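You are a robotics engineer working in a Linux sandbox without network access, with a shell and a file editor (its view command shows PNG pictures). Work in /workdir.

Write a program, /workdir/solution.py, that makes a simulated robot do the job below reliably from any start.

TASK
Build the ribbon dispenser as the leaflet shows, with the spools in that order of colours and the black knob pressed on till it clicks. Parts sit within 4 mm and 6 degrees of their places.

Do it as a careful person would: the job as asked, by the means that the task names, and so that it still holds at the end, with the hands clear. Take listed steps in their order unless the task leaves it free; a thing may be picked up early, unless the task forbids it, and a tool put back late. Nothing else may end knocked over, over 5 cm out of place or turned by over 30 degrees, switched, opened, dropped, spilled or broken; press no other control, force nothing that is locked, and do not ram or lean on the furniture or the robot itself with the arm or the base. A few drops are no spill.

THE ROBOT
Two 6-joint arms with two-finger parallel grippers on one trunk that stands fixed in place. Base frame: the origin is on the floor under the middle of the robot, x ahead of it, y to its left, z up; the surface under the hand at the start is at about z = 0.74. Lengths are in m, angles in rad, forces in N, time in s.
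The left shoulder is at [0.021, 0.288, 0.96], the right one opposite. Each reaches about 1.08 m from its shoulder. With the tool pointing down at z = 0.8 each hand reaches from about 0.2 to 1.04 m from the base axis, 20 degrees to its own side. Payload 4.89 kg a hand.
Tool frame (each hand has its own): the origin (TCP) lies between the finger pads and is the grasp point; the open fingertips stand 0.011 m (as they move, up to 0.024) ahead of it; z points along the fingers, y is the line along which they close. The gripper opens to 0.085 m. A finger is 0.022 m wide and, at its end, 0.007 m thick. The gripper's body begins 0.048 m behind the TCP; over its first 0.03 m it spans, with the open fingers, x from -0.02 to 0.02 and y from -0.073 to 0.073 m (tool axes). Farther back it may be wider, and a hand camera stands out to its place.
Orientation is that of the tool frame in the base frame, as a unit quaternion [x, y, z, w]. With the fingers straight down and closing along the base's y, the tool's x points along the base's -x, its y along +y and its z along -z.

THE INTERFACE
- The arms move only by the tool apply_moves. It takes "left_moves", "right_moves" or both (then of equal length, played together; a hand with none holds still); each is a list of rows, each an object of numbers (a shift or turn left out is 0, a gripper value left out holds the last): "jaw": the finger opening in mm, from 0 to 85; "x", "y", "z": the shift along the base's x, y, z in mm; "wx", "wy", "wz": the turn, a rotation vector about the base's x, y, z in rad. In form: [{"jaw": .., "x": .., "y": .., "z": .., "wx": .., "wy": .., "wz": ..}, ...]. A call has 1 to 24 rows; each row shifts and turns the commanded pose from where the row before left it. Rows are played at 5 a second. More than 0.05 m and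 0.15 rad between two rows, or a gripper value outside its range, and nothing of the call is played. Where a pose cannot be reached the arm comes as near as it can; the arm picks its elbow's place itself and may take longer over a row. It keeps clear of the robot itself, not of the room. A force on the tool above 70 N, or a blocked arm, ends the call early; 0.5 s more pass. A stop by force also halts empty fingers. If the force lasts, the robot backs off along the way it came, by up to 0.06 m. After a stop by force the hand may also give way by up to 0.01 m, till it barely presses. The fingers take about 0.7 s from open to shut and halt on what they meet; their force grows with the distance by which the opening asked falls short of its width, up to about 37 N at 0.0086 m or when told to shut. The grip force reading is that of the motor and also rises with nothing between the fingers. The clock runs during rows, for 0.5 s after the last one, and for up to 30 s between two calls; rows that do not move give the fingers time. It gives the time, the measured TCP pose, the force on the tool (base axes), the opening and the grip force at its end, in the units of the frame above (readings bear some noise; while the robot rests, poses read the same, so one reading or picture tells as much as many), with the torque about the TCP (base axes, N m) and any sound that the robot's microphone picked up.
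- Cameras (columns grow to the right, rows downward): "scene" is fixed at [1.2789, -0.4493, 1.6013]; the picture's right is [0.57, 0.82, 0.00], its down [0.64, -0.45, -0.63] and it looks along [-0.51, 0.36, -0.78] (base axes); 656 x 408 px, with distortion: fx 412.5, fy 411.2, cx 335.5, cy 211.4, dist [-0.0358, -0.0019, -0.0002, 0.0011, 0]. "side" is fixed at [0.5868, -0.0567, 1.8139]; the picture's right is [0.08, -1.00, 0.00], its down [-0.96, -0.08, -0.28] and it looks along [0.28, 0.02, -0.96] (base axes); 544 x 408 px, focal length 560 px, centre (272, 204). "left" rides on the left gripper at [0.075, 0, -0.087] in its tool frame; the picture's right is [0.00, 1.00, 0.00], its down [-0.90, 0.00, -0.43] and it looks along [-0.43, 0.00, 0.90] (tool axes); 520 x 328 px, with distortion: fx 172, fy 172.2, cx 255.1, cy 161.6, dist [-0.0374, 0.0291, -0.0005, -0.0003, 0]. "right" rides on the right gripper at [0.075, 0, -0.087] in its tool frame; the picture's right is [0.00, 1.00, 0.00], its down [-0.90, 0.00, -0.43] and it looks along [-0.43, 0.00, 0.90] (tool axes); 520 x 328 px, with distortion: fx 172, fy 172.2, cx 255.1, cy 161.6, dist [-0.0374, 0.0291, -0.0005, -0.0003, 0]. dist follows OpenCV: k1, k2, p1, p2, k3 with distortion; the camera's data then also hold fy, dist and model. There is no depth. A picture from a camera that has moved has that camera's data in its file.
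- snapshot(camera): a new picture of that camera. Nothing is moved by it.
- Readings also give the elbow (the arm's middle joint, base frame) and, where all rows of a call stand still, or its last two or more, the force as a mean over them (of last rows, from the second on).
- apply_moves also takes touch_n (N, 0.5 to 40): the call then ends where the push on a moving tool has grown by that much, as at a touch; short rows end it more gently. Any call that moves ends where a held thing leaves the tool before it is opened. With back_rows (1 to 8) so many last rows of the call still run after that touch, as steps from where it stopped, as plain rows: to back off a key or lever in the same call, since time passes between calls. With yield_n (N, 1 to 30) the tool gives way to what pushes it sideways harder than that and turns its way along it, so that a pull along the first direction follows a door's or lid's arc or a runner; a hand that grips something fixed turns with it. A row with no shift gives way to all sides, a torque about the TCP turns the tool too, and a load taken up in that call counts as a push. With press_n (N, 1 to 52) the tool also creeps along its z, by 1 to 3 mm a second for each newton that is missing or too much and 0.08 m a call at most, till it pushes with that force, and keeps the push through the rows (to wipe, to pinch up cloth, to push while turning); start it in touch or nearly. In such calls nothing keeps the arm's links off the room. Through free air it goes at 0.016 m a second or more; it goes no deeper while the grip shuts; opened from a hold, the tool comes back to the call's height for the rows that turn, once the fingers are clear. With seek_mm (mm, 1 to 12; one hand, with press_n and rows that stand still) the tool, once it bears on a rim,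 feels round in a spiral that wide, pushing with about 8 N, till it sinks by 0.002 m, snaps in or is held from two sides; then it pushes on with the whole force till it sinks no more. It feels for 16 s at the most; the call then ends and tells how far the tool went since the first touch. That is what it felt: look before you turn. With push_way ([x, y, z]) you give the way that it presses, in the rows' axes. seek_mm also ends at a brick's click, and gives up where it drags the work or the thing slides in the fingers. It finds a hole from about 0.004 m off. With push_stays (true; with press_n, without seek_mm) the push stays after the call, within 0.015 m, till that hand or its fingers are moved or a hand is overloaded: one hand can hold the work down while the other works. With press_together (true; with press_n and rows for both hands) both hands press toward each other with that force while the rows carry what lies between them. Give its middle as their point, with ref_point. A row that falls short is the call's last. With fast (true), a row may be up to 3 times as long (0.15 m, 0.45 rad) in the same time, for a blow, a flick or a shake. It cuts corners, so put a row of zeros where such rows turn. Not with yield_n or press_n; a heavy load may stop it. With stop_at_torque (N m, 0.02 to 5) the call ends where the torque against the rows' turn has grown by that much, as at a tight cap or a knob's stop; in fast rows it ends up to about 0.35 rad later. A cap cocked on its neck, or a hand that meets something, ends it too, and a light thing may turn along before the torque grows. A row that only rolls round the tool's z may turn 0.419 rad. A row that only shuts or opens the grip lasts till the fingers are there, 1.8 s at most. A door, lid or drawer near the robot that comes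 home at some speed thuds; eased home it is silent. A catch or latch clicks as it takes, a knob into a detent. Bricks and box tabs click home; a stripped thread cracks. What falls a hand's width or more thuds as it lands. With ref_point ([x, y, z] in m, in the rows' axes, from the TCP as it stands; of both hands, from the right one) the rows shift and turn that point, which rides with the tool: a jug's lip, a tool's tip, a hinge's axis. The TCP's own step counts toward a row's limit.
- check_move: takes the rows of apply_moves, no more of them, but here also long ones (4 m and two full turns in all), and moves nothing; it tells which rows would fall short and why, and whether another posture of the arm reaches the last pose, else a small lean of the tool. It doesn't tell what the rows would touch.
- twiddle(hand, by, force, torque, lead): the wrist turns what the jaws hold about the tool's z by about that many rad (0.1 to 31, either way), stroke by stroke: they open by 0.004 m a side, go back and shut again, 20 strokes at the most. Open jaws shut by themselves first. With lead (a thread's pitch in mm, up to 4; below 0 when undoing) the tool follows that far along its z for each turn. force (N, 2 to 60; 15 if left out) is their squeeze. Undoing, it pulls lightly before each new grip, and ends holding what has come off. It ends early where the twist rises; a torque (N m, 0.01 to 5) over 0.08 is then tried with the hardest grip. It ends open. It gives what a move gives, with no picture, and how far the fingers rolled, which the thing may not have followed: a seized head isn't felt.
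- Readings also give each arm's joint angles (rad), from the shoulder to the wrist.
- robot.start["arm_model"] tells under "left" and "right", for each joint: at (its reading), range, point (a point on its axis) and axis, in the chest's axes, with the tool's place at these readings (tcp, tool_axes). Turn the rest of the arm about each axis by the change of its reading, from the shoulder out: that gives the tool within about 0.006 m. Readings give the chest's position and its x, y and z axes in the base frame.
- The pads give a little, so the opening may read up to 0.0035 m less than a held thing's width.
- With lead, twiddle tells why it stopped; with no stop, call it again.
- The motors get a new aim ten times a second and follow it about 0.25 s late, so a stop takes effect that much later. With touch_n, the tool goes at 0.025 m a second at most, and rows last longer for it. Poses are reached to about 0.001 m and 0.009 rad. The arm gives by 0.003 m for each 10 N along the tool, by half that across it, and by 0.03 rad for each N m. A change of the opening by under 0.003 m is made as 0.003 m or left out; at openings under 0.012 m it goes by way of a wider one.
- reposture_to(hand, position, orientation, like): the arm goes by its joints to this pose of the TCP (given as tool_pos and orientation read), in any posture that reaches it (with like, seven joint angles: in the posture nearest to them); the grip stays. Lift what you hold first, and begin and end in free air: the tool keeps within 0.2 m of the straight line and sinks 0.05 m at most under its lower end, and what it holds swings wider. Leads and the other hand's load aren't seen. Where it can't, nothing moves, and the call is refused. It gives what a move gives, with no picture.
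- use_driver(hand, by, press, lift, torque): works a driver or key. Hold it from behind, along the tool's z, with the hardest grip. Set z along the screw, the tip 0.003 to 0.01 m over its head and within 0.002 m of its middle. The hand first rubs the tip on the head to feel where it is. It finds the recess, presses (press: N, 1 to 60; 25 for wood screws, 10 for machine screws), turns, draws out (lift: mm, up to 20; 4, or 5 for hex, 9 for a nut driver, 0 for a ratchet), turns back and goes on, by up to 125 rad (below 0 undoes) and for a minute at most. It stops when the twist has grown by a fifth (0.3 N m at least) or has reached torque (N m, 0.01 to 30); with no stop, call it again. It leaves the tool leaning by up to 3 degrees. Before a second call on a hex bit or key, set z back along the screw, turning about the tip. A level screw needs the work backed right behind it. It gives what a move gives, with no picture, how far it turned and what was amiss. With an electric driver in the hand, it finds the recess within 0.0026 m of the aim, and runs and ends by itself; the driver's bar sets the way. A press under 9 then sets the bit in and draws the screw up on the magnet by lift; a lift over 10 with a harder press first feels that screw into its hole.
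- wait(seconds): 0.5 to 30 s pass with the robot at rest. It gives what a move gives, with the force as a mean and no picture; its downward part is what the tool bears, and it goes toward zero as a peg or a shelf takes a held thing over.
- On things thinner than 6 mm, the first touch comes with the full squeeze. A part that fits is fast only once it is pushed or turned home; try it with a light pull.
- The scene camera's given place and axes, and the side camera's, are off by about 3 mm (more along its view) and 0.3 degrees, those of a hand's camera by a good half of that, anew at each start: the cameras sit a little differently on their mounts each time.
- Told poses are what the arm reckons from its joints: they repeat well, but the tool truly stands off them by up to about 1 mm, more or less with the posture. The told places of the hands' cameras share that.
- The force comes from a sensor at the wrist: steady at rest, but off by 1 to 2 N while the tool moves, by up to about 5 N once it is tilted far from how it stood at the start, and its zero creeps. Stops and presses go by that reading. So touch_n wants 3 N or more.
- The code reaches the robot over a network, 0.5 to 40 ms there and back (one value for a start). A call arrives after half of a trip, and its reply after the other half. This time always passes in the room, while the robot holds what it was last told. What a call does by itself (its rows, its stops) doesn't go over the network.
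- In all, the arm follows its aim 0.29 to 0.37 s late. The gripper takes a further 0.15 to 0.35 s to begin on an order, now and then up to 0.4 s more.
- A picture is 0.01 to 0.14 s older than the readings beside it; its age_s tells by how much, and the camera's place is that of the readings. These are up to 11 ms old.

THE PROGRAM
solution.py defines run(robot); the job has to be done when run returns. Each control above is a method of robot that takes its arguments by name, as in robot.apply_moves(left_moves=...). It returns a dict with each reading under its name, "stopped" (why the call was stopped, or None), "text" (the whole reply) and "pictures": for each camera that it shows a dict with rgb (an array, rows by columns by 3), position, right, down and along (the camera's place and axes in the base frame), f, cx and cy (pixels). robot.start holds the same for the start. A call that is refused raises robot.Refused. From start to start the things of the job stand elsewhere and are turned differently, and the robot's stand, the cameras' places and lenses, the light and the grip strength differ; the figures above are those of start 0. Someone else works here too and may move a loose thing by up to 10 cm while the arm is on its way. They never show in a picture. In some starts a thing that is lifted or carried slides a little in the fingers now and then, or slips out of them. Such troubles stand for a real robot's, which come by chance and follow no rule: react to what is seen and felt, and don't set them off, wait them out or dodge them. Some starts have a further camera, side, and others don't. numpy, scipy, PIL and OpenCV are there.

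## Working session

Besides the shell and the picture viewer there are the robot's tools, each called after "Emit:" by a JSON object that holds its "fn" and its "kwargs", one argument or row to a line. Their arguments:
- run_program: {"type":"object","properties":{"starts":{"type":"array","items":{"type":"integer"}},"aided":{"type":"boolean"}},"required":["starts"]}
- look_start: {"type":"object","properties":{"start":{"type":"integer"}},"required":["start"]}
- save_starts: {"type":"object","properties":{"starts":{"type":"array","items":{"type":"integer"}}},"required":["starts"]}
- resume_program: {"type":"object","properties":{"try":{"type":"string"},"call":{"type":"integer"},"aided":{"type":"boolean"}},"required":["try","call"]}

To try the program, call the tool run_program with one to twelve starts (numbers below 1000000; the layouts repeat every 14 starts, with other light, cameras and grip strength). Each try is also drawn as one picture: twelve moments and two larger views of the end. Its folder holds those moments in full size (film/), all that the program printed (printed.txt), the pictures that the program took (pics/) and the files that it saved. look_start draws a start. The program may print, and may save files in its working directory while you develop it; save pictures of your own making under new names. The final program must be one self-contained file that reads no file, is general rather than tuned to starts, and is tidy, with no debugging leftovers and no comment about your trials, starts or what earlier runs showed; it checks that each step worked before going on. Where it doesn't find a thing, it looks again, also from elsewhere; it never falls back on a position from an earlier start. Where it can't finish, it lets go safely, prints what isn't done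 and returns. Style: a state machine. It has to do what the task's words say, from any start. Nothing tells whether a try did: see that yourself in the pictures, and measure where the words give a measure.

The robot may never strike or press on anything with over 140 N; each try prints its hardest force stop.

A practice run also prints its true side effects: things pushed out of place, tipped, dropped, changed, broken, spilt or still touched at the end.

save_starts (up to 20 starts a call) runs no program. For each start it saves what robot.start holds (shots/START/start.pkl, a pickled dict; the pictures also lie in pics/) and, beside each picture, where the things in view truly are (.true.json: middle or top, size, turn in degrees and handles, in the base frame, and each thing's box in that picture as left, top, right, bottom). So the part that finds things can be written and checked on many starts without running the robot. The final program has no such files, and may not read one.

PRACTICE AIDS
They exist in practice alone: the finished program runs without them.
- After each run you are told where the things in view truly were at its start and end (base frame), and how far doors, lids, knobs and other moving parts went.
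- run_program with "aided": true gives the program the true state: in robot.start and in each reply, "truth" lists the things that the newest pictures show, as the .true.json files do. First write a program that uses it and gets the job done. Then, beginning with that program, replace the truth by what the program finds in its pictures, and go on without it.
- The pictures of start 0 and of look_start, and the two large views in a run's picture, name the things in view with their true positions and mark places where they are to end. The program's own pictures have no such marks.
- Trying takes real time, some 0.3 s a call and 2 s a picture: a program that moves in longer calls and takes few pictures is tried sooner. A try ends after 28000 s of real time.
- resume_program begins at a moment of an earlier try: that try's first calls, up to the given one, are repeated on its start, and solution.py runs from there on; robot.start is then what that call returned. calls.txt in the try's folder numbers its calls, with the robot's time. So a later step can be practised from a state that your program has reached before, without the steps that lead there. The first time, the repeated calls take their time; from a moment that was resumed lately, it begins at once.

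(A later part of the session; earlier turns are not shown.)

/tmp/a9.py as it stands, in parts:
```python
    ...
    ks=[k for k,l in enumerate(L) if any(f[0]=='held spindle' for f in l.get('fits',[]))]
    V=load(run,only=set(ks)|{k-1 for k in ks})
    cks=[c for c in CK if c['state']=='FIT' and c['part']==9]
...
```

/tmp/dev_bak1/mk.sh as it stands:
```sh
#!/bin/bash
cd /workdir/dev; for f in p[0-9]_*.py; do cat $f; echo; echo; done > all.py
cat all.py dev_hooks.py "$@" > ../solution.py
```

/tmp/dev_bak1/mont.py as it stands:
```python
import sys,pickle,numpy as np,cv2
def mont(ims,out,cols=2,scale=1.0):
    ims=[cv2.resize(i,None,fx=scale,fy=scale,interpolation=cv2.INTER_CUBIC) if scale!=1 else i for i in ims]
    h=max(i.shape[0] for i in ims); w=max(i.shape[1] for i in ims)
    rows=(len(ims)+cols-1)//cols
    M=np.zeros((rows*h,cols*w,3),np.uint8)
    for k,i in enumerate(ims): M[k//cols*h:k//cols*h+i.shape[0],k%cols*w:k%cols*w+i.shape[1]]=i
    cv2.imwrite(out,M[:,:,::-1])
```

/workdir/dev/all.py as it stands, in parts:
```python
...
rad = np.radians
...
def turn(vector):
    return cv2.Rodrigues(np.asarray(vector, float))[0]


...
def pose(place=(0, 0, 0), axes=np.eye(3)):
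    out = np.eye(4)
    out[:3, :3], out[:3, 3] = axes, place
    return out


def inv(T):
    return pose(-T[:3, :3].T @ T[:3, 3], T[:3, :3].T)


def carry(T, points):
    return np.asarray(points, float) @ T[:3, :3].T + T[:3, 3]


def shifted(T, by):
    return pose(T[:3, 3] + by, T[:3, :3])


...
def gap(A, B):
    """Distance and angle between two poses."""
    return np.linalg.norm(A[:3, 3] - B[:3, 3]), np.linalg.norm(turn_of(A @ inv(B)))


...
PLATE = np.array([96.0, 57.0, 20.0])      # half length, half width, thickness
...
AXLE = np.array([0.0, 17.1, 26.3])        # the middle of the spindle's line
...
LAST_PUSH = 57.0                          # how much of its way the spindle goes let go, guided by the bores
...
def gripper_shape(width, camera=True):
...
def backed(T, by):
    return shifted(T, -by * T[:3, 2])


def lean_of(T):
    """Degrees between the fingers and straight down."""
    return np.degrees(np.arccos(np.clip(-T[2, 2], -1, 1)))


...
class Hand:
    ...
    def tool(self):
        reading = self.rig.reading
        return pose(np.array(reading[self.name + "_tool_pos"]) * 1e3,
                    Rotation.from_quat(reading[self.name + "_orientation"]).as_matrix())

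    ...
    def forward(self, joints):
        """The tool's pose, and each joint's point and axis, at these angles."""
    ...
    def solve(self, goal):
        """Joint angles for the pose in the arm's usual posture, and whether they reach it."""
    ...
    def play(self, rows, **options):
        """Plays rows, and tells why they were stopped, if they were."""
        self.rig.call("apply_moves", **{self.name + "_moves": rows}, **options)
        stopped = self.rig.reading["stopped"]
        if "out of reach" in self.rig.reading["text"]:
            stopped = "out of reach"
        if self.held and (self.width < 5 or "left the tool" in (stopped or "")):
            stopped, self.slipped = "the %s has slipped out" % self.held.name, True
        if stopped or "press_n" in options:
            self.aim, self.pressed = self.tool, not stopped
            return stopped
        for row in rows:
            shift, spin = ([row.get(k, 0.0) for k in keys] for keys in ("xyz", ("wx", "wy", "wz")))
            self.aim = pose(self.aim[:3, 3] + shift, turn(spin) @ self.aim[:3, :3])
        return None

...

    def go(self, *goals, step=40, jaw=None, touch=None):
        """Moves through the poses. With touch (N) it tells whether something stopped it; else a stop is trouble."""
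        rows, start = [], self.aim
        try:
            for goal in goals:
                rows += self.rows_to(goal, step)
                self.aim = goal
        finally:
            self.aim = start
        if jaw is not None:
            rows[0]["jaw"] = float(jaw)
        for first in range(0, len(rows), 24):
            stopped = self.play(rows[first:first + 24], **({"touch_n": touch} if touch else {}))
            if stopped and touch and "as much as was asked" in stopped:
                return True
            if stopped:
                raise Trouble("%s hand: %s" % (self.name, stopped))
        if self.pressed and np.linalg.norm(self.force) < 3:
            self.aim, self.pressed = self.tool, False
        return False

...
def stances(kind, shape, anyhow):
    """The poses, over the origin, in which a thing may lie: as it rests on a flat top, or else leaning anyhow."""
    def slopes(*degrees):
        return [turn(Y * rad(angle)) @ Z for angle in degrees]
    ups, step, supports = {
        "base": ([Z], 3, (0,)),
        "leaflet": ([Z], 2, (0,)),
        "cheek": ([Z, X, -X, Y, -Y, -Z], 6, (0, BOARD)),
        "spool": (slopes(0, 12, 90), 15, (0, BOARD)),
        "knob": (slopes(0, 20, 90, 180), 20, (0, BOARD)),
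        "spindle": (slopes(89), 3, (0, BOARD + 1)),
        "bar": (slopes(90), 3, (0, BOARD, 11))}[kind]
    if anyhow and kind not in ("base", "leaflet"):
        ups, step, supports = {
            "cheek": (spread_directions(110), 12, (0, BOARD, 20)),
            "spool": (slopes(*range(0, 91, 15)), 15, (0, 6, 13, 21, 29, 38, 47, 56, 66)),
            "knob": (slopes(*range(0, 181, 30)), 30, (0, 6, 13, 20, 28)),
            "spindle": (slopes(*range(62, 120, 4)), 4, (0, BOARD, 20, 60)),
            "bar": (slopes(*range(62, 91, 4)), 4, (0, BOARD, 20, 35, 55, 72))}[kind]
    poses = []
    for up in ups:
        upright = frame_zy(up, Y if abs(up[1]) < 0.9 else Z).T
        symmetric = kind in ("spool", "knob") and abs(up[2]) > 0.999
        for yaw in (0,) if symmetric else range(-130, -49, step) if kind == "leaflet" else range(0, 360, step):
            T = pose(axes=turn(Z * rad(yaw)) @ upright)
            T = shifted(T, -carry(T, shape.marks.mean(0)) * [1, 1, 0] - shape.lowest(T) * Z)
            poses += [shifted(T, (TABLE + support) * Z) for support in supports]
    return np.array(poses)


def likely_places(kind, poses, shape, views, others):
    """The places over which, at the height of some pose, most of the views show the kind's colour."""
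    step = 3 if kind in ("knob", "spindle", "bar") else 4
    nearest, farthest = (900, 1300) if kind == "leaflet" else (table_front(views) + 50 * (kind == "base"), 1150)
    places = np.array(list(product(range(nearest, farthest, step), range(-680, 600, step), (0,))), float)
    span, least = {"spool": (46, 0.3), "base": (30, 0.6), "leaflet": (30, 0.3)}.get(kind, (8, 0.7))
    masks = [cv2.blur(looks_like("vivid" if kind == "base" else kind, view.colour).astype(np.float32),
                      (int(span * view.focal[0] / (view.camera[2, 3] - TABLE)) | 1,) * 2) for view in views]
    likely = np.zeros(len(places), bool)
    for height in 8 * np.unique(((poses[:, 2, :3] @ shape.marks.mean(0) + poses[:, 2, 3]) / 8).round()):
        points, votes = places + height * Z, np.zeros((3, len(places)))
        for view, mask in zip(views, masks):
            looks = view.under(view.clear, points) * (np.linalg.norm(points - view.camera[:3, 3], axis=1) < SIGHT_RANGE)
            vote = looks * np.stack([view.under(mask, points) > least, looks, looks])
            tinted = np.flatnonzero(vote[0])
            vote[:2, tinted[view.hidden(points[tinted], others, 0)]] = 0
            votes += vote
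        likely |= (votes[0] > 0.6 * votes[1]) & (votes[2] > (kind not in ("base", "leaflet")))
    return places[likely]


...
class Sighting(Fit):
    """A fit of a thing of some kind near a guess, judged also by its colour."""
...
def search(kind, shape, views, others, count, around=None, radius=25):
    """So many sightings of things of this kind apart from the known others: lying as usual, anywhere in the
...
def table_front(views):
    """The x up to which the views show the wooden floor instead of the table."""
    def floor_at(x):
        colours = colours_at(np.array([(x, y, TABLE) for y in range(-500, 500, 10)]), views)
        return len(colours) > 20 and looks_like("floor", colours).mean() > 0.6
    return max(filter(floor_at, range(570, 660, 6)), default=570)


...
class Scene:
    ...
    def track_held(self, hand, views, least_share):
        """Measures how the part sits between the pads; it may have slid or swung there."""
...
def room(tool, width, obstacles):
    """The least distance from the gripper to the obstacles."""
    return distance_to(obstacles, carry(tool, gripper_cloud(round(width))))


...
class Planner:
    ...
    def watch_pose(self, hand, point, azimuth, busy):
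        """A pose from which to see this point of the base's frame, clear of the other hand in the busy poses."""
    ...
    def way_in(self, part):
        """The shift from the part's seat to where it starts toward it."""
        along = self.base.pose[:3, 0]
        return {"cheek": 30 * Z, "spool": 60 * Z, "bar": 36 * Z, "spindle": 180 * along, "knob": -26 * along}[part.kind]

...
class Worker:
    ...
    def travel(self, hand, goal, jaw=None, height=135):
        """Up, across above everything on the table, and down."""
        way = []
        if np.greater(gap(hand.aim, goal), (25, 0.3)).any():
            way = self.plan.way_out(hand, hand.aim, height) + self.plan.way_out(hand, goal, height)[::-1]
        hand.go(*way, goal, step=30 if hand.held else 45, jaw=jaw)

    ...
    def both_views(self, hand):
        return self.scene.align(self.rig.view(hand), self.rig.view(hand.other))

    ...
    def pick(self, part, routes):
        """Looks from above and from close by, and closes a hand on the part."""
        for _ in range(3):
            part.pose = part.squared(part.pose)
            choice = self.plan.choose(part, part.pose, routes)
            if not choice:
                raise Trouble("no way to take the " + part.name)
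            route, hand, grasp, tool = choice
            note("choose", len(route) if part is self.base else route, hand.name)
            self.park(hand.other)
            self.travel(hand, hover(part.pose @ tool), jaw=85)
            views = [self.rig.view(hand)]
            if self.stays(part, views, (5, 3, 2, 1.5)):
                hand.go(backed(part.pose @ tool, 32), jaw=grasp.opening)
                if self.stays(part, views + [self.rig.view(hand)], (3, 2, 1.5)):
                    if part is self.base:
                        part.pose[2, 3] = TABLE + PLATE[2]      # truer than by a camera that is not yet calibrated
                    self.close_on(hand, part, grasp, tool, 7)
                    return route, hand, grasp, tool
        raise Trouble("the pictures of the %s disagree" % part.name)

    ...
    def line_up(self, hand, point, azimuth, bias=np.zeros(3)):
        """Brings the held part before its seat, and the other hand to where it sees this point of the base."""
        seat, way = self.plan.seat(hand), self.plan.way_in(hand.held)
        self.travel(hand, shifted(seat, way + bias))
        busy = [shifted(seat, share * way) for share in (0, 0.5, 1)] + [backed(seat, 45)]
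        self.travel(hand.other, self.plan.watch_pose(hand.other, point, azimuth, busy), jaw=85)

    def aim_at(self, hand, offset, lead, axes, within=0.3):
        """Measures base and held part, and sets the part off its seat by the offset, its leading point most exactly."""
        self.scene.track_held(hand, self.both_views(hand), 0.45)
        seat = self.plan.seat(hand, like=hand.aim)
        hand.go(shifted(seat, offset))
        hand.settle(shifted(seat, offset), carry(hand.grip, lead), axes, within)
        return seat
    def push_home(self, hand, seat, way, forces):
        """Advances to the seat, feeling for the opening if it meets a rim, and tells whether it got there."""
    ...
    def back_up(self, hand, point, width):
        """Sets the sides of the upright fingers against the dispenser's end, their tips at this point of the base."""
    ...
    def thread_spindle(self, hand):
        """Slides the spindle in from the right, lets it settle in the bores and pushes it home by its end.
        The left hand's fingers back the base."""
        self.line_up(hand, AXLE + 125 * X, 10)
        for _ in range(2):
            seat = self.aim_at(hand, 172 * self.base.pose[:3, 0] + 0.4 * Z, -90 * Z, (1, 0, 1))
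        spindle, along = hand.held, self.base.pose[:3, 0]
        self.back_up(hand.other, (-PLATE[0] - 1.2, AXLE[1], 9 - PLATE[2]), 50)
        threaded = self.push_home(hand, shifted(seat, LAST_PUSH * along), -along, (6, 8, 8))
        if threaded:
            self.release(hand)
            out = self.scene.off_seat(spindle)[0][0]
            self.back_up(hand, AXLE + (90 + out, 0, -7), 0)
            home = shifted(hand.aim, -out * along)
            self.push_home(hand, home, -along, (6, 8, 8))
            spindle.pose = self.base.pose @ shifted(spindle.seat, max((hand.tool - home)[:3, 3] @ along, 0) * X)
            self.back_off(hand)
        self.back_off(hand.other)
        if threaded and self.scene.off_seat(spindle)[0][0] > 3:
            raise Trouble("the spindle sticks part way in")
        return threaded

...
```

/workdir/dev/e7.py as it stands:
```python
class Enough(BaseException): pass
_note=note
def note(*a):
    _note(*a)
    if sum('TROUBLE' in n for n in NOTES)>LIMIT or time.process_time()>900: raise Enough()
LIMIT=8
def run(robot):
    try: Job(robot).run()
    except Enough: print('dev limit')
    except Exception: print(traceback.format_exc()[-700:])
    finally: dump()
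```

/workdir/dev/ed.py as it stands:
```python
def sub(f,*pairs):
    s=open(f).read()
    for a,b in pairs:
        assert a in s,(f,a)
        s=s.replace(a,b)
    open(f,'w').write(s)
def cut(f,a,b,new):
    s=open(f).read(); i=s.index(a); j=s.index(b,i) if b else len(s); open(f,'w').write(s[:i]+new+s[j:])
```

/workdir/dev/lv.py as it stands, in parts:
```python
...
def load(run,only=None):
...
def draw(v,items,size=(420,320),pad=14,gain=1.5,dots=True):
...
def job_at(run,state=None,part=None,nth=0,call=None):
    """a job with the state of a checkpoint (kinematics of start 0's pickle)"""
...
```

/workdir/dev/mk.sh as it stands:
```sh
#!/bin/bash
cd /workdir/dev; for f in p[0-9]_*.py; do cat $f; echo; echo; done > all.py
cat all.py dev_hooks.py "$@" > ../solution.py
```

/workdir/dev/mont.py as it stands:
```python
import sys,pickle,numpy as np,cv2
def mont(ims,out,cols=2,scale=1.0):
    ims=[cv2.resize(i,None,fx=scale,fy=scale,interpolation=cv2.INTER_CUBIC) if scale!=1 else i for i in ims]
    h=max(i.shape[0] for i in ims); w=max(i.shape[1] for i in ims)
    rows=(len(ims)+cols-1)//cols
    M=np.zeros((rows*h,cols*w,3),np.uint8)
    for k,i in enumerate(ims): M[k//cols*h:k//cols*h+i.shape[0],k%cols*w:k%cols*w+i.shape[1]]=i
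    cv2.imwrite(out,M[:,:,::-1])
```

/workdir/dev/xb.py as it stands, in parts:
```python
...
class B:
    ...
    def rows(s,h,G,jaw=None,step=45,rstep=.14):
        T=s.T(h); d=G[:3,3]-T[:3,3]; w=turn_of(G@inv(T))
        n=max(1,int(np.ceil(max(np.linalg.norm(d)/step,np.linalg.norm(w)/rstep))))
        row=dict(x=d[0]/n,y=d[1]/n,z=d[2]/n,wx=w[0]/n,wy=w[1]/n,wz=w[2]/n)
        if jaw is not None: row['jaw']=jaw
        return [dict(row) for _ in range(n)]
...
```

```bash
cd /workdir/dev; sed -i 's/^    V=load(run,only/    if not ks: continue\n    V=load(run,only/' /tmp/a9.py; ./py /tmp/a9.py | cut -c1-200
```

```text
021_start70 | logged [ 0.1 -1.   0.9] yaw 0.4 pads [-0.6 -1.   0.9] tight [-0.5 -0.9  1.2] | logged [ 0.3 -0.7  0.1] yaw -0.1 pads [ 0.  -0.7  0.1] tight [0.1 1.5 0.2]
021_start71 | logged [ 1.4  2.9 -0.5] yaw 0.7 pads [-0.3  2.9 -0.5] tight [-0.2 -0.9  0.3]
021_start72 | logged [ 1.1 -1.3  0.9] yaw 0.2 pads [ 0.9 -1.3  0.9] tight [ 0.9 -1.4  1. ]
021_start73 | logged [-0.2 -0.7  1. ] yaw -0.3 pads [-0.8 -0.6  1. ] tight [-0.7 -0.6  1.2]
021_start74 | logged [-0.5 -0.4  1.2] yaw 0.2 pads [-0.5 -0.4  1.2] tight [-0.5 -0.8  1.2]
021_start76 | logged [-0.6 -1.3  1.5] yaw 0.6 pads [-1.  -1.3  1.5] tight [-1.  -1.1  1.7]
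021_start77 | logged [ 0.3 -1.2  0.9] yaw -0.6 pads [ 1.2 -1.2  0.9] tight [ 1.2 -1.3  0.5]
021_start78 | logged [ 1.  -2.1  0.5] yaw 0.2 pads [ 0.2 -2.1  0.5] tight [ 0.3 -2.1  0.8]
021_start79 | logged [ 1.1 -2.1 -0.8] yaw -0.5 pads [ 1.5 -2.1 -0.8] tight [ 1.5 -2.1 -1. ] | logged [-0.4 -1.8  0.7] yaw 0.4 pads [-1.2 -1.8  0.8] tight [-1.1 -2.4  1.1]
021_start80 | logged [ 0.5 -2.5  0.9] yaw -0.2 pads [ 0.8 -2.5  0.9] tight [ 0.8 -2.5  0.8]
021_start81 | logged [ 0.1 -2.1  0.4] yaw 0.2 pads [-0.1 -2.1  0.4] tight [-0.  -2.1  0.5]
022_start75 | logged [ 0.7 -1.2  0.7] yaw 0.1 pads [ 0.4 -1.2  0.7] tight [0.6 0.1 0.8]
022_start82 | logged [ 0.9 -1.1 -0.3] yaw 0.3 pads [ 0.4 -1.1 -0.3] tight [ 0.5 -1.1 -0.1]
022_start83 | logged [ 0.1 -1.9  0.1] yaw 0.1 pads [-0.3 -1.9  0.1] tight [-0.1 -1.8  0.3]
022_start84 | logged [ 1.  -1.7  0.5] yaw -0.0 pads [ 0.5 -1.7  0.5] tight [ 0.5 -1.4  0.7]
022_start85 | logged [0.1 1.8 0.1] yaw 0.4 pads [-0.5  1.8  0.1] tight [-0.4  1.9  0.3]
022_start86 | logged [ 0.4 -0.9  0.3] yaw 0.3 pads [ 0.1 -1.   0.3] tight [ 0.2 -0.9  0.4]
022_start87 | logged [-0.6 -1.2  0.8] yaw -0.6 pads [-1.5 -1.3  0.8] tight [-1.5 -1.2  1.2]
022_start88 | logged [ 0.5 -0.7 -0.1] yaw 0.1 pads [ 0.3 -0.7 -0.1] tight [ 0.3 -0.7 -0. ]
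022_start89 | logged [0.4 0.3 0.5] yaw -1.0 pads [1.6 0.3 0.5] tight [ 1.5 -0.4  0. ]
022_start90 | logged [ 0.5 -0.2  0.6] yaw 0.3 pads [ 0.  -0.2  0.6] tight [ 0.1 -0.2  0.8]
022_start91 | logged [-0.4 -1.   0.8] yaw 0.0 pads [-1.2 -1.   0.8] tight [-1.1 -0.9  1.1]
022_start92 | logged [-0.4 -0.1  1.9] yaw -0.6 pads [ 0.3 -0.1  1.9] tight [ 0.3 -0.1  1.6]
023_start128 | logged [-0.1 -1.   1.3] yaw 0.1 pads [-0.2 -1.   1.3] tight [-0.2 -1.   1.3]
023_start129 | logged [ 0.1 -1.7  0. ] yaw -0.1 pads [ 0.4 -1.7  0. ] tight [ 0.2 -1.8 -0. ]
023_start130 | logged [ 1.6 -1.3 -0.1] yaw -1.2 pads [ 3.2 -1.3 -0.1] tight [ 3.2 -1.4 -0.8]
023_start131 | logged [ 0.8 -1.3  2.1] yaw 0.2 pads [ 0.4 -1.3  2.1] tight [ 0.5 -1.4  2.3]
023_start132 | logged [-0.1 -2.   1.6] yaw -0.1 pads [-0.1 -2.   1.6] tight [-0.1 -2.   1.6]
023_start93 | logged [-0.3 -1.5  1.7] yaw -0.3 pads [ 0.1 -1.5  1.7] tight [ 0.  -1.5  1.6]
023_start94 | logged [ 0.8 -1.3  1.5] yaw 0.0 pads [ 0.5 -1.3  1.5] tight [ 0.5 -1.4  1.6]
023_start95 | logged [ 0.5 -2.2  0.8] yaw -0.2 pads [ 1.  -2.2  0.8] tight [ 1.  -2.2  0.6]
023_start96 | logged [ 0.1 -0.7  0.8] yaw 0.1 pads [-0.1 -0.7  0.8] tight [-0.1 -0.7  0.9]
023_start97 | logged [-0.3 -1.6  1.4] yaw -0.6 pads [ 0.5 -1.7  1.4] tight [ 0.4 -1.7  1.1]
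023_start98 | logged [ 0.3 -1.4  1.9] yaw -0.1 pads [ 0.2 -1.4  1.9] tight [ 0.2 -1.4  1.9]
023_start99 | logged [1.4 0.4 1. ] yaw -1.2 pads [2.7 0.3 1. ] tight [2.6 0.  0.5]
024_start133 | logged [-0.7 -1.   1.3] yaw 0.4 pads [-1.4 -1.   1.3] tight [-1.4 -1.   1.6]
024_start134 | logged [ 0.8 -2.2  0.6] yaw -0.0 pads [ 0.7 -2.2  0.6] tight [ 0.7 -2.2  0.6]
024_start135 | logged [ 0.4 -0.6  1.1] yaw -0.2 pads [ 0.7 -0.6  1.1] tight [ 0.7 -0.6  1. ]
024_start136 | logged [ 0.8 -2.2  0.4] yaw -0.5 pads [ 1.5 -2.2  0.4] tight [ 1.5 -2.3  0.1]
024_start137 | logged [ 1.7 -0.7  0.6] yaw 0.6 pads [ 0.9 -0.7  0.6] tight [ 1.  -1.   0.9]
024_start138 | logged [-2.4 -0.8  1.8] yaw 0.6 pads [-2.1 -0.8  1.8] tight [-2.2 -0.9  1.9]
024_start139 | logged [-0.5 -0.9  1.1] yaw -0.6 pads [ 0.4 -0.9  1.1] tight [ 0.3 -0.9  0.8]
024_start140 | logged [ 0.7 -0.2  1.5] yaw -0.2 pads [ 0.8 -0.2  1.5] tight [ 0.8 -0.2  1.5]
024_start141 | logged [ 0.1 -1.1  1.4] yaw 0.2 pads [-0.1 -1.1  1.4] tight [-0.  -1.1  1.4]
024_start142 | logged [-0.2 -1.9  0.7] yaw -0.2 pads [-0.2 -2.   0.7] tight [-0.2 -2.   0.7]
024_start143 | logged [-0.1 -2.   0.3] yaw -0.2 pads [-0.6 -2.   0.3] tight [-0.5 -2.   0.4]
024_start144 | logged [1.1 1.  1.5] yaw 0.1 pads [1.1 1.  1.5] tight [1.1 0.9 1.5]
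028_start149 | logged [ 1.7 -1.1 -0.7] yaw -0.9 pads [ 2.5 -1.1 -0.7] tight [ 2.4 -1.2 -1.1] | logged [ 0.4 -1.4  0.2] yaw 0.8 pads [-1.1 -1.4  0.2] tight [-1.  -1.2  0.8]
logged [0.31, -1.05, 0.77, -0.05] [0.73, 1.0, 0.68, 0.46] [2.7 4.  1.6 1.1]
pads [0.23, -1.05, 0.77, 0.0] [1.02, 1.0, 0.68, 0.0] [3.  4.  1.6 0. ]
(0.5, 0.03) [0.31, -1.03, 0.77, -0.04] [0.75, 1.07, 0.69, 0.44] [2.8 3.9 1.6 1.1]
(0.5, 0.004) [0.32, -1.02, 0.77, -0.02] [0.79, 1.07, 0.69, 0.22] [3.  3.9 1.7 0.5]
(0.2, 0.002) [0.32, -1.03, 0.77, 0.0] [0.84, 1.07, 0.69, 0.12] [2.9 3.9 1.7 0.3]
(0.1, 0.001) [0.28, -1.03, 0.79, 0.01] [0.93, 1.05, 0.7, 0.06] [2.7 3.7 1.8 0.1]
(0.05, 0.0003) [0.25, -1.09, 0.8, 0.01] [1.0, 0.91, 0.71, 0.03] [2.9 3.  1.9 0.1]
```

```bash
cd /workdir/dev; cat > /tmp/b1.py <<'E'
from lv import *
run='028_start149'
V=load(run,only=range(22,29)); views=V[22:29]
job=job_at(run,'SURVEY',2); s=job.scene
others=s.others(*s.parts)+[(p.shape,p.pose) for p in job_at(run,'INSPECT',2).scene.spools]
print('front',table_front(views))
sh=s.cheeks[0].shape
S=search('cheek',sh,views,others,14)
for x in S: print('s%.2f w%.2f t%.2f n%d/%d merit %.0f'%(x.share,x.weakest,x.tint,x.count,x.tried,x.merit),x.sound,x.pose[:3,3],x.pose[:3,2].round(1))
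T=pose((904,-234,760),turn(Z*rad(-94)))
x=Sighting('cheek',sh,T,views,others,(3,2,1.5)); print('true: s%.2f w%.2f t%.2f n%d/%d merit %.0f'%(x.share,x.weakest,x.tint,x.count,x.tried,x.merit),x.sound,x.pose[:3,3])
L=job_at(run,'INSPECT',2).scene.cheeks
x=Sighting('cheek',sh,T,views,others+[(sh,L[0].pose)],(3,2,1.5)); print('true: s%.2f w%.2f t%.2f n%d/%d merit %.0f'%(x.share,x.weakest,x.tint,x.count,x.tried,x.merit),x.sound,x.pose[:3,3])
ims=[draw(v,[(sh,x.pose),(sh,L[0].pose)]) for v in views[3:]]+[draw(v,[(sh,L[1].pose)]) for v in views[:4]]
mont(ims,'/tmp/b1.png',4)
E
./py /tmp/b1.py; grep -n "found right cheek" ../runs/028_start149/notes.txt
```

```text
front 630
s0.54 w0.37 t1.00 n188/350 merit 48 True [632.6 -23.2 789.3] [-0.1  0.  -1. ]
s0.50 w0.16 t0.93 n208/414 merit 40 False [632.8  12.2 790.5] [-0.1 -0.  -1. ]
s0.59 w0.15 t1.00 n173/295 merit 55 False [632.6 -29.7 790. ] [-0.1  0.  -1. ]
s0.60 w0.09 t1.00 n180/302 merit 59 False [633.2 -30.6 795.3] [-0.1  0.  -1. ]
s0.58 w0.20 t1.00 n168/290 merit 52 False [632.5 -45.1 789.8] [-0.1 -0.1 -1. ]
s0.71 w0.42 t1.00 n238/334 merit 104 True [633.  217.1 785.8] [-0.1  0.  -1. ]
s0.47 w0.13 t0.97 n200/422 merit 30 False [632.7  12.7 789.9] [-0.1 -0.  -1. ]
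s0.50 w0.49 t1.00 n442/889 merit 86 False [ 905.3 -235.9  761.1] [0. 0. 1.]
s0.62 w0.52 t1.00 n492/791 merit 176 True [ 899.  -295.4  759.6] [-0.  0.  1.]
s0.70 w0.10 t1.00 n223/318 merit 96 False [632.8 202.2 786. ] [-0.1  0.1 -1. ]
s0.59 w0.17 t1.00 n170/289 merit 54 False [632.5 -45.4 789.4] [-0.1 -0.1 -1. ]
s0.58 w0.14 t1.00 n235/403 merit 74 False [632.3 167.4 785.8] [-0.1  0.1 -1. ]
s0.61 w0.42 t1.00 n239/390 merit 83 True [632.2 166.9 785.2] [-0.1  0.1 -1. ]
s0.51 w0.45 t1.00 n217/428 merit 46 True [632.3 133.8 787.8] [-0.1  0.  -1. ]
true: s0.51 w0.40 t1.00 n459/895 merit 101 True [ 904.5 -235.1  759.7]
true: s0.51 w0.40 t1.00 n459/895 merit 101 True [ 904.5 -235.1  759.7]
32:116/41   found right cheek s0.71 w0.42 t1.0 n238 at [633.  217.1 785.8] v28
87:250/86   found right cheek s0.65 w0.36 t1.0 n225 at [632.9  12.3 796.3] v49
107:352/175   found right cheek s0.54 w0.33 t1.0 n199 at [ 759.8 -295.4  787.5] v62
117:383/185   found right cheek s0.90 w0.80 t1.0 n379 at [ 905.2 -236.9  759.7] v68
```

View /tmp/b1.png

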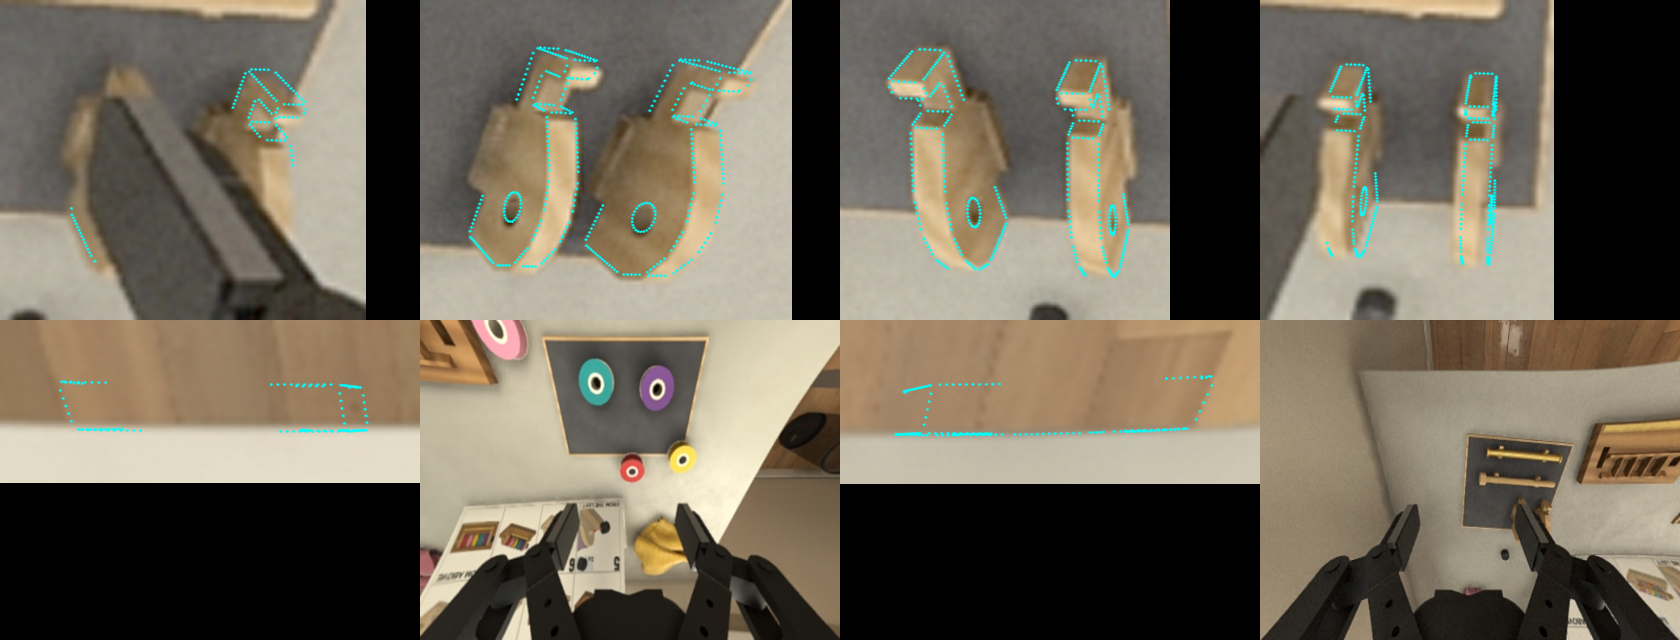

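```bash
cd /workdir/dev; cat > /tmp/ed91.py <<'E'
from ed import *
sub('p5_find.py',('''"cheek": ([Z, X, -X, Y, -Y, -Z], 6''','''"cheek": ([Z, X, -X, Y, -Y], 6'''),
('''    nearest, farthest = (900, 1300) if kind == "leaflet" else (table_front(views) + 50 * (kind == "base"), 1150)
''','''    inset = {"base": 50, "cheek": 18}.get(kind, 0)      # the floor beyond the table's edge is wooden too
    nearest, farthest = (900, 1300) if kind == "leaflet" else (table_front(views) + inset, 1150)
'''))
sub('p4_hand.py',('''        if stopped or "press_n" in options:
            self.aim, self.pressed = self.tool, not stopped
''','''        if stopped or "press_n" in options:      # both hands go on from where they stand
            self.aim, self.other.aim, self.pressed = self.tool, self.other.tool, not stopped
'''))
sub('p8_job.py',('''        """Brings the held part before its seat, and the other hand to where it sees this point of the base."""
        seat, way = self.plan.seat(hand), self.plan.way_in(hand.held)
        self.travel(hand, shifted(seat, way + bias))
        busy = [shifted(seat, share * way) for share in (0, 0.5, 1)] + [backed(seat, 45)]
        self.travel(hand.other, self.plan.watch_pose(hand.other, point, azimuth, busy), jaw=85)

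    def aim_at(self, hand, offset, lead, axes, within=0.3):
        """Measures base and held part, and sets the part off its seat by the offset, its leading point most exactly."""
        self.scene.track_held(hand, self.both_views(hand), 0.45)
''','''        """Brings the held part before its seat, and the other hand to where it sees this point of the base."""
        seat, way = self.plan.seat(hand), self.plan.way_in(hand.held)
        self.travel(hand, shifted(seat, way + bias))
        self.watch(hand.other, point, azimuth, [shifted(seat, share * way) for share in (0, .5, 1)] + [backed(seat, 45)])

    def watch(self, hand, point, azimuth, busy):
        self.travel(hand, self.plan.watch_pose(hand, point, azimuth, busy), jaw=85)

    def aim_at(self, hand, offset, lead, axes, within=0.3, more_views=()):
        """Measures base and held part, and sets the part off its seat by the offset, its leading point most exactly."""
        self.scene.track_held(hand, [*more_views, *self.both_views(hand)], 0.45)
'''),
('''        """Slides the spindle in from the right, lets it settle in the bores and pushes it home by its end.
        The left hand's fingers back the base."""
        self.line_up(hand, AXLE + 125 * X, 10)
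        for _ in range(2):
            seat = self.aim_at(hand, 172 * self.base.pose[:3, 0] + 0.4 * Z, -90 * Z, (1, 0, 1))
        spindle, along = hand.held, self.base.pose[:3, 0]
        self.back_up(hand.other, (-PLATE[0] - 1.2, AXLE[1], 9 - PLATE[2]), 50)
        threaded = self.push_home(hand, shifted(seat, LAST_PUSH * along), -along, (6, 8, 8))
''','''        """Eases the spindle in from the right, lets it settle in the bores and pushes it home by its end.
        The left hand sees its aim from two sides, and then backs the base."""
        self.line_up(hand, AXLE + 125 * X, 10)
        self.aim_at(hand, 172 * self.base.pose[:3, 0], -90 * Z, (1, 0, 1))
        from_front = self.both_views(hand)[1:]
        self.watch(hand.other, AXLE + 90 * X, 90, [hand.tool])
        seat = self.aim_at(hand, 172 * self.base.pose[:3, 0] + 0.2 * Z, -90 * Z, (1, 0, 1), more_views=from_front)
        spindle, along = hand.held, self.base.pose[:3, 0]
        self.back_up(hand.other, (-PLATE[0] - 1.2, AXLE[1], 9 - PLATE[2]), 50)
        met_rim = hand.go(shifted(hand.aim, -23 * along), step=1, touch=6)
        note("entry", met_rim, hand.tool[:3, 3] - seat[:3, 3], hand.force, hand.other.force)
        threaded = not met_rim and self.push_home(hand, shifted(seat, LAST_PUSH * along), -along, (6, 8, 8))
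'''))
E
./py /tmp/ed91.py; ./mk.sh e7.py; awk 'length>120' all.py; ./py /tmp/b1.py; cat > /tmp/b2.py <<'E'
from lv import *
import glob
for d in sorted(glob.glob('/workdir/runs/02[1-3]_start*'))[::3]+['/workdir/runs/028_start149']:
    run=d[14:]
    job=job_at(run,'FIT',9); s=job.scene; plan=job.plan; hand=job.right
    job.rig.reading=dict(job.rig.reading); job.rig.reading["right_grip_width"]=.0232
    seat=plan.seat(hand); T=shifted(seat,172*job.base.pose[:3,0])
    W=plan.watch_pose(job.left,AXLE+90*X,90,[T])
    jl,jr=job.left.solve(W)[0],job.right.solve(T)[0]
    pl,pr=job.left.forward(jl)[1],job.right.forward(jr)[1]
    print(run,W[:3,3]-job.base.pose[:3,3],'lean %.0f'%lean_of(W),'room %.0f'%room(W,85,[(gripper_shape(33),T)]),jl,np.linalg.norm(pl[2:,None]-pr[None,2:],axis=2).min().round())
E
./py /tmp/b2.py; cat e8.py
```

```text
        self.watch(hand.other, point, azimuth, [shifted(seat, share * way) for share in (0, .5, 1)] + [backed(seat, 45)])
front 630
s0.62 w0.53 t1.00 n491/791 merit 175 True [ 899.2 -295.6  759.6] [-0.  0.  1.]
s0.48 w0.36 t1.00 n430/895 merit 72 False [ 904.8 -235.4  759.9] [-0.  0.  1.]
s0.42 w0.27 t0.78 n188/446 merit 7 False [707.2 -46.  783.9] [-0.  -1.   0.1]
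s0.31 w0.04 t0.92 n140/446 merit -35 False [707.4 -53.1 783.7] [ 0.   1.  -0.2]
s0.53 w0.07 t0.96 n229/431 merit 54 False [709.8 -59.6 790.1] [ 0.   1.  -0.1]
s0.35 w0.09 t1.00 n157/449 merit -23 False [707.  -44.3 786.8] [ 0.1 -1.  -0. ]
s0.36 w0.21 t1.00 n150/418 merit -17 False [707.4 -32.4 790.9] [ 0.  -1.   0.1]
s0.33 w0.23 t1.00 n293/891 merit -63 False [ 906.2 -238.1  754.8] [-0.  0.  1.]
s0.67 w0.15 t0.88 n259/389 merit 91 False [710.6 -13.5 786.6] [ 0.  -1.  -0.1]
s0.62 w0.05 t0.92 n254/411 merit 82 False [710.6 -36.1 791.1] [-0.  1.  0.]
s0.34 w0.14 t1.00 n145/430 merit -27 False [707.7 -28.3 789.1] [ 0.  -1.   0.1]
s0.50 w0.15 t0.93 n269/537 merit 50 False [713.9 -40.8 758.6] [-0.1  0.   1. ]
s0.53 w0.16 t0.96 n284/540 merit 66 False [713.6 -44.6 757.8] [-0.1 -0.   1. ]
s0.42 w0.11 t1.00 n175/420 merit 7 False [710.  -68.6 790.1] [-0.  -1.   0.1]
true: s0.51 w0.40 t1.00 n459/895 merit 101 True [ 904.5 -235.1  759.7]
true: s0.51 w0.40 t1.00 n459/895 merit 101 True [ 904.5 -235.1  759.7]
021_start70 [ 17.3  -7.6 135.1] lean 30 room 99 [ 0.3  0.9  1.1  2.1  1.1 -1.3] 333.0
021_start73 [ 16.5  -8.  135.5] lean 30 room 99 [ 0.4  1.   0.9  2.1  1.1 -1.2] 330.0
021_start76 [ 17.   -7.8 135.2] lean 30 room 99 [ 0.3  0.9  1.1  2.1  1.1 -1.3] 332.0
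021_start79 [ 16.5  -8.  135.1] lean 30 room 99 [ 0.3  0.9  1.   2.1  1.1 -1.2] 334.0
022_start75 [ 16.9  -8.  135.1] lean 30 room 99 [ 0.2  0.8  1.2  2.1  1.1 -1.3] 334.0
022_start84 [ 16.7  -8.  135.1] lean 30 room 99 [ 0.3  0.9  1.1  2.1  1.1 -1.3] 332.0
022_start87 [ 16.4  -8.1 135.1] lean 30 room 99 [ 0.3  0.9  0.9  2.1  1.1 -1.2] 333.0
022_start90 [ 16.9  -7.9 135.1] lean 30 room 99 [ 0.2  0.8  1.1  2.1  1.1 -1.3] 332.0
023_start128 [ 17.6  -7.  134.8] lean 30 room 99 [ 0.3  1.   0.9  2.1  1.1 -1.2] 330.0
023_start131 [ 16.8  -7.7 135.6] lean 30 room 99 [ 0.2  0.8  1.1  2.1  1.1 -1.3] 333.0
023_start94 [ 16.9  -8.  135.5] lean 30 room 99 [ 0.3  0.9  1.   2.1  1.1 -1.2] 332.0
023_start97 [ 17.   -8.1 134.7] lean 30 room 99 [ 0.3  0.9  1.   2.1  1.1 -1.2] 332.0
028_start149 [ 16.8  -8.  135.3] lean 30 room 99 [ 0.3  0.9  1.   2.1  1.1 -1.2] 333.0
exec(open('/workdir/dev/e7.py').read())
RUN,CALL='010_start3',401
def run(robot):
    try:
        job=Job(robot); resume(job,RUN,CALL); job.run()
    except Enough: print('dev limit')
    except Exception: print(traceback.format_exc()[-700:])
    finally: dump()
```

```bash
cd /workdir/dev; cat > /tmp/ed92.py <<'E'
from ed import *
sub('p8_job.py',('''        self.watch(hand.other, point, azimuth, [shifted(seat, share * way) for share in (0, .5, 1)] + [backed(seat, 45)])
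''','''        busy = [shifted(seat, share * way) for share in (0, 0.5, 1)] + [backed(seat, 45)]
        self.watch(hand.other, point, azimuth, busy)
'''))
E
./py /tmp/ed92.py; ./mk.sh e7.py; cat > /tmp/b3.py <<'E'
from lv import *
run='028_start149'
for a,nth in ((43,0),(56,1)):
    V=load(run,only=range(a,a+7)); views=V[a:a+7]
    job=job_at(run,'SURVEY',3,nth); s=job.scene
    others=s.others(s.cheeks[1]); sh=s.cheeks[0].shape
    S=search('cheek',sh,views,others,10)
    for x in sorted(S,key=lambda x:-x.merit)[:5]: print('s%.2f w%.2f t%.2f n%d/%d merit %.0f'%(x.share,x.weakest,x.tint,x.count,x.tried,x.merit),x.sound,x.pose[:3,3],x.pose[:3,2].round(1))
    T=pose((904,-234,760),turn(Z*rad(-94)))
    x=Sighting('cheek',sh,T,views,others,(3,2,1.5)); print('true: s%.2f w%.2f t%.2f n%d/%d merit %.0f'%(x.share,x.weakest,x.tint,x.count,x.tried,x.merit),x.sound,x.pose[:3,3])
    for v in views:
        x=Sighting('cheek',sh,T,[v],others,(3,2,1.5)); print('    one view s%.2f n%d'%(x.share,x.tried),x.pose[:3,3],'dist %.0f'%gap(v.camera,T)[0])
E
./py /tmp/b3.py; cd ../runs; grep -h "found .* cheek" 02[1-3]_start*/notes.txt | awk '{print $5}' | sort | uniq -c | tr '\n' ' '
```

```text
s0.63 w0.17 t1.00 n205/323 merit 76 False [710.1 -21.1 785.8] [-0. -1.  0.]
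s0.66 w0.19 t1.00 n183/278 merit 72 False [710.4 -97.6 783.9] [ 0.  1. -0.]
s0.60 w0.10 t1.00 n188/313 merit 63 False [710.5 -55.4 782.4] [0. 1. 0.]
s0.58 w0.05 t1.00 n195/334 merit 61 False [709.4 -73.1 790.6] [ 0.  1. -0.]
s0.57 w0.10 t1.00 n197/348 merit 58 False [709.9 -48.6 786.1] [ 0.  -1.  -0.1]
true: s0.45 w0.44 t1.00 n400/892 merit 43 False [ 905.9 -236.5  759.9]
    one view s0.00 n0 [ 904. -234.  760.] dist 679
    one view s0.00 n0 [ 904. -234.  760.] dist 560
    one view s0.93 n198 [ 901.8 -237.7  759.4] dist 483
    one view s0.88 n82 [ 908.6 -237.5  760.1] dist 421
    one view s0.87 n208 [ 906.4 -235.3  760.4] dist 331
    one view s0.94 n198 [ 903.5 -235.   758.6] dist 276
    one view s0.79 n199 [ 900.9 -238.9  760.2] dist 378
s0.50 w0.30 t0.98 n399/795 merit 79 True [ 906.4 -242.7  752.9] [-0. -0.  1.]
s0.56 w0.12 t1.00 n237/420 merit 69 False [713.2 -35.3 759.6] [-0.1 -0.2  1. ]
s0.52 w0.32 t0.94 n158/303 merit 35 True [ 762.8 -272.8  757.5] [-0.  -0.1  1. ]
s0.44 w0.31 t1.00 n350/792 merit 33 False [ 901.7 -238.   760.8] [-0.  0.  1.]
s0.43 w0.19 t0.95 n173/401 merit 12 False [ 763.3 -266.6  758.7] [-0. -0.  1.]
true: s0.41 w0.37 t1.00 n324/792 merit 7 False [ 903.3 -236.5  762.2]
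    one view s0.00 n0 [ 904. -234.  760.] dist 767
    one view s0.84 n103 [ 901.1 -234.1  760.1] dist 660
    one view s0.00 n0 [ 904. -234.  760.] dist 554
    one view s0.90 n197 [ 906.4 -237.7  759.2] dist 359
    one view s0.85 n207 [ 905.2 -235.4  759.5] dist 254
    one view s0.95 n193 [ 901.9 -237.1  758.3] dist 317
    one view s0.93 n196 [ 902.1 -239.2  759.8] dist 387
      1 s0.58       1 s0.59       1 s0.61       1 s0.62       3 s0.64       1 s0.66       3 s0.67       3 s0.68       3 s0.69       2 s0.70       3 s0.71       5 s0.72       2 s0.73       2 s0.74       1 s0.75       4 s0.76       5 s0.77       3 s0.78       1 s0.79       4 s0.80       2 s0.81       4 s0.82       3 s0.83       4 s0.84       4 s0.85       6 s0.86       3 s0.87       2 s0.88       4 s0.89 
```

```bash
cd /workdir/dev; cat > /tmp/b4.py <<'E'
from lv import *
import glob
for run in ['028_start149','024_start138','023_start93','023_start94']:
    L=pickle.load(open('/workdir/runs/%s/log.pkl'%run,'rb'))
    print(run,'age',np.percentile([l['pic']['age_s'] for l in L],[0,50,100]).round(3).tolist())
    D=[]
    for k,l in enumerate(L):
        h=l['cam']; r=l['read']; T=pose(np.array(r[h+'_tool_pos'])*1e3,Rotation.from_quat(r[h+'_orientation']).as_matrix())
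        D.append(carry(inv(T),np.array(l['pic']['position'])*1e3))
    D=np.array(D)
    for h in('left','right'):
        m=np.array([l['cam']==h for l in L]); print(h,np.median(D[m],0),D[m].std(0).round(2).tolist(),np.abs(D[m]-np.median(D[m],0)).max(0), L[-1]['mount'][:3,3])
    print([k for k in L[0]['pic']])
E
./py /tmp/b4.py; grep -h calibrate ../runs/02[1-4]_start*/notes.txt | awk '{print $3}' | sort | uniq -c | tr '\n' ' '
```

```text
028_start149 age [0.084, 0.101, 0.119]
left [ 75.7   0.3 -86.8] [0.46, 0.4, 0.34] [1.5 1.3 0.8] [-0.7 -0.4 -0.5]
right [ 75.1   0.1 -87.2] [0.2, 0.2, 0.15] [0.5 0.5 0.3] [-0.7 -0.4 -0.5]
['position', 'right', 'down', 'along', 'f', 'cx', 'cy', 'fy', 'dist', 'model', 'age_s']
024_start138 age [0.092, 0.11, 0.128]
left [ 75.6  -0.3 -86.7] [0.38, 0.34, 0.21] [1.4 1.2 0.5] [ 2.8  0.4 -3. ]
right [ 75.2   0.1 -87.2] [0.17, 0.22, 0.18] [0.5 0.5 0.5] [ 2.8  0.4 -3. ]
['position', 'right', 'down', 'along', 'f', 'cx', 'cy', 'fy', 'dist', 'model', 'age_s']
023_start93 age [0.018, 0.037, 0.055]
left [ 75.8  -0.2 -86.7] [0.4, 0.46, 0.28] [1.7 1.2 0.7] [-0.3  0.5 -3.5]
right [ 75.2   0.  -87.2] [0.22, 0.2, 0.17] [0.7 0.5 0.5] [-0.3  0.5 -3.5]
['position', 'right', 'down', 'along', 'f', 'cx', 'cy', 'fy', 'dist', 'model', 'age_s']
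023_start94 age [0.013, 0.03, 0.047]
left [ 74.9  -0.2 -86.2] [0.33, 0.48, 0.23] [0.8 1.  0.7] [ 1.2 -0.2 -4.8]
right [ 75.2  -0.1 -87.2] [0.23, 0.19, 0.17] [0.5 0.5 0.5] [ 1.2 -0.2 -4.8]
['position', 'right', 'down', 'along', 'f', 'cx', 'cy', 'fy', 'dist', 'model', 'age_s']
      2 s0.86       3 s0.87       1 s0.88      15 s0.89      32 s0.90      24 s0.91      16 s0.92       3 s0.93 
```

```bash
cd /workdir/dev; cat > ../solution.py <<'E'
import numpy as np,cv2
def run(robot):
    robot.apply_moves(left_moves=[{'z':30.0}]*6)
    for step,n,zeros in ((45,3,0),(-45,3,0),(45,3,1),(-45,3,1),(45,3,2),(-45,3,2),(15,3,0),(-15,3,0)):
        r=robot.apply_moves(left_moves=[{'y':float(step)}]*n+[{}]*zeros)
        a=robot.snapshot(camera='left')['pictures']['left']
        robot.wait(seconds=1)
        b=robot.snapshot(camera='left')['pictures']['left']
        g=[cv2.cvtColor(np.ascontiguousarray(p['rgb']),cv2.COLOR_RGB2GRAY).astype(np.float32)[10:170,130:390] for p in (a,b)]
        s=cv2.phaseCorrelate(g[0],g[1],cv2.createHanningWindow((260,160),cv2.CV_32F))[0]
        print(step,zeros,a['age_s'],'px',np.round(s,2).tolist(),'told moved',((np.array(b['position'])-a['position'])*1e3).round(1).tolist(),'z',round(a['position'][2],3))
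E
```

```text
(no output)
```

Emit:
{"fn": "resume_program", "kwargs": {
  "try": "025_start149",
  "call": 469
}}

```text
start 149: the program ran to its end; ended at 775 s after 33 calls; force stops 0; side effects: disp spindle is still touched; picture: runs/031_start149/film.png
truly, at the start (base frame, m): dispenser base middle [0.905, -0.067, 0.755], turned -25.0 degrees; purple satin spool middle [0.825, 0.303, 0.757], turned 30.0 degrees; teal satin spool middle [0.818, 0.207, 0.757], turned 45.0 degrees; yellow satin spool middle [0.93, 0.368, 0.757], turned 149.0 degrees; pink satin spool middle [0.768, 0.08, 0.751], turned -169.0 degrees; red satin spool middle [0.954, 0.267, 0.754], turned -176.0 degrees; beech cheek middle [0.904, -0.234, 0.777], turned -94.0 degrees; beech cheek middle [0.899, -0.294, 0.777], turned -94.0 degrees; spindle middle [0.817, -0.308, 0.76], turned -4.0 degrees; brass guide bar middle [0.763, -0.304, 0.76], turned 176.0 degrees; end knob middle [1.042, -0.305, 0.75], turned -82.0 degrees
truly, at the end (base frame, m): dispenser base middle [0.763, -0.048, 0.755], turned -90.0 degrees; purple satin spool middle [0.781, 0.004, 0.786], turned 0.0 degrees; teal satin spool middle [0.779, -0.022, 0.785], turned 0.0 degrees; yellow satin spool middle [0.78, -0.048, 0.786], turned 1.0 degrees; pink satin spool middle [0.781, -0.074, 0.786], turned -180.0 degrees; red satin spool middle [0.779, -0.1, 0.785], turned 0.0 degrees; beech cheek middle [0.764, 0.022, 0.777], turned -90.0 degrees; beech cheek middle [0.764, -0.118, 0.777], turned -90.0 degrees; spindle middle [0.778, -0.219, 0.786], turned -2.0 degrees; brass guide bar middle [0.762, -0.305, 0.76], turned 175.0 degrees; end knob middle [1.042, -0.305, 0.75],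 turned -82.0 degrees; frame board middle [0.847, -0.317, 0.749], turned -95.0 degrees; spool board middle [0.852, 0.253, 0.743], turned -90.0 degrees; leaflet middle [1.142, 0.042, 0.873], turned -86.0 degrees
45 0 0.115 px [0.53, -0.02] told moved [-0.8, -0.3, 0.0] z 1.035
-45 0 0.086 px [-0.11, 0.19] told moved [-0.1, 0.2, -0.2] z 1.035
45 1 0.087 px [0.05, 0.03] told moved [0.2, -0.2, 0.2] z 1.035
-45 1 0.091 px [-0.02, 0.07] told moved [0.0, 0.2, 0.0] z 1.035
45 2 0.092 px [-0.04, -0.04] told moved [0.1, -0.3, 0.0] z 1.035
-45 2 0.102 px [0.02, 0.0] told moved [-0.1, 0.0, 0.0] z 1.034
15 0 0.114 px [0.04, 0.39] told moved [0.1, -0.2, 0.1] z 1.035
-15 0 0.106 px [0.02, -0.72] told moved [0.0, 0.2, 0.0] z 1.035
```

```bash
cd /workdir/dev; cat > /tmp/ed93.py <<'E'
from ed import *
sub('p4_hand.py',('''    def go(self, *goals, step=40, jaw=None, touch=None):
        """Moves through the poses. With touch (N) it tells whether something stopped it; else a stop is trouble."""
''','''    def go(self, *goals, step=40, jaw=None, touch=None, rest=False):
        """Moves through the poses, and may rest there so that a picture finds it still.
        With touch (N) it tells whether something stopped it; else a stop is trouble."""
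'''),('''            rows[0]["jaw"] = float(jaw)
''','''            rows[0]["jaw"] = float(jaw)
        rows += [{}] * rest
'''))
sub('p8_job.py',('''step=30 if hand.held else 45, jaw=jaw)''','''step=30 if hand.held else 45, jaw=jaw, rest=True)'''),
('''32), jaw=grasp.opening)''','''32), jaw=grasp.opening, rest=True)'''))
E
./py /tmp/ed93.py; ./mk.sh e7.py; awk 'length>120' all.py
```

```text
(no output)
```

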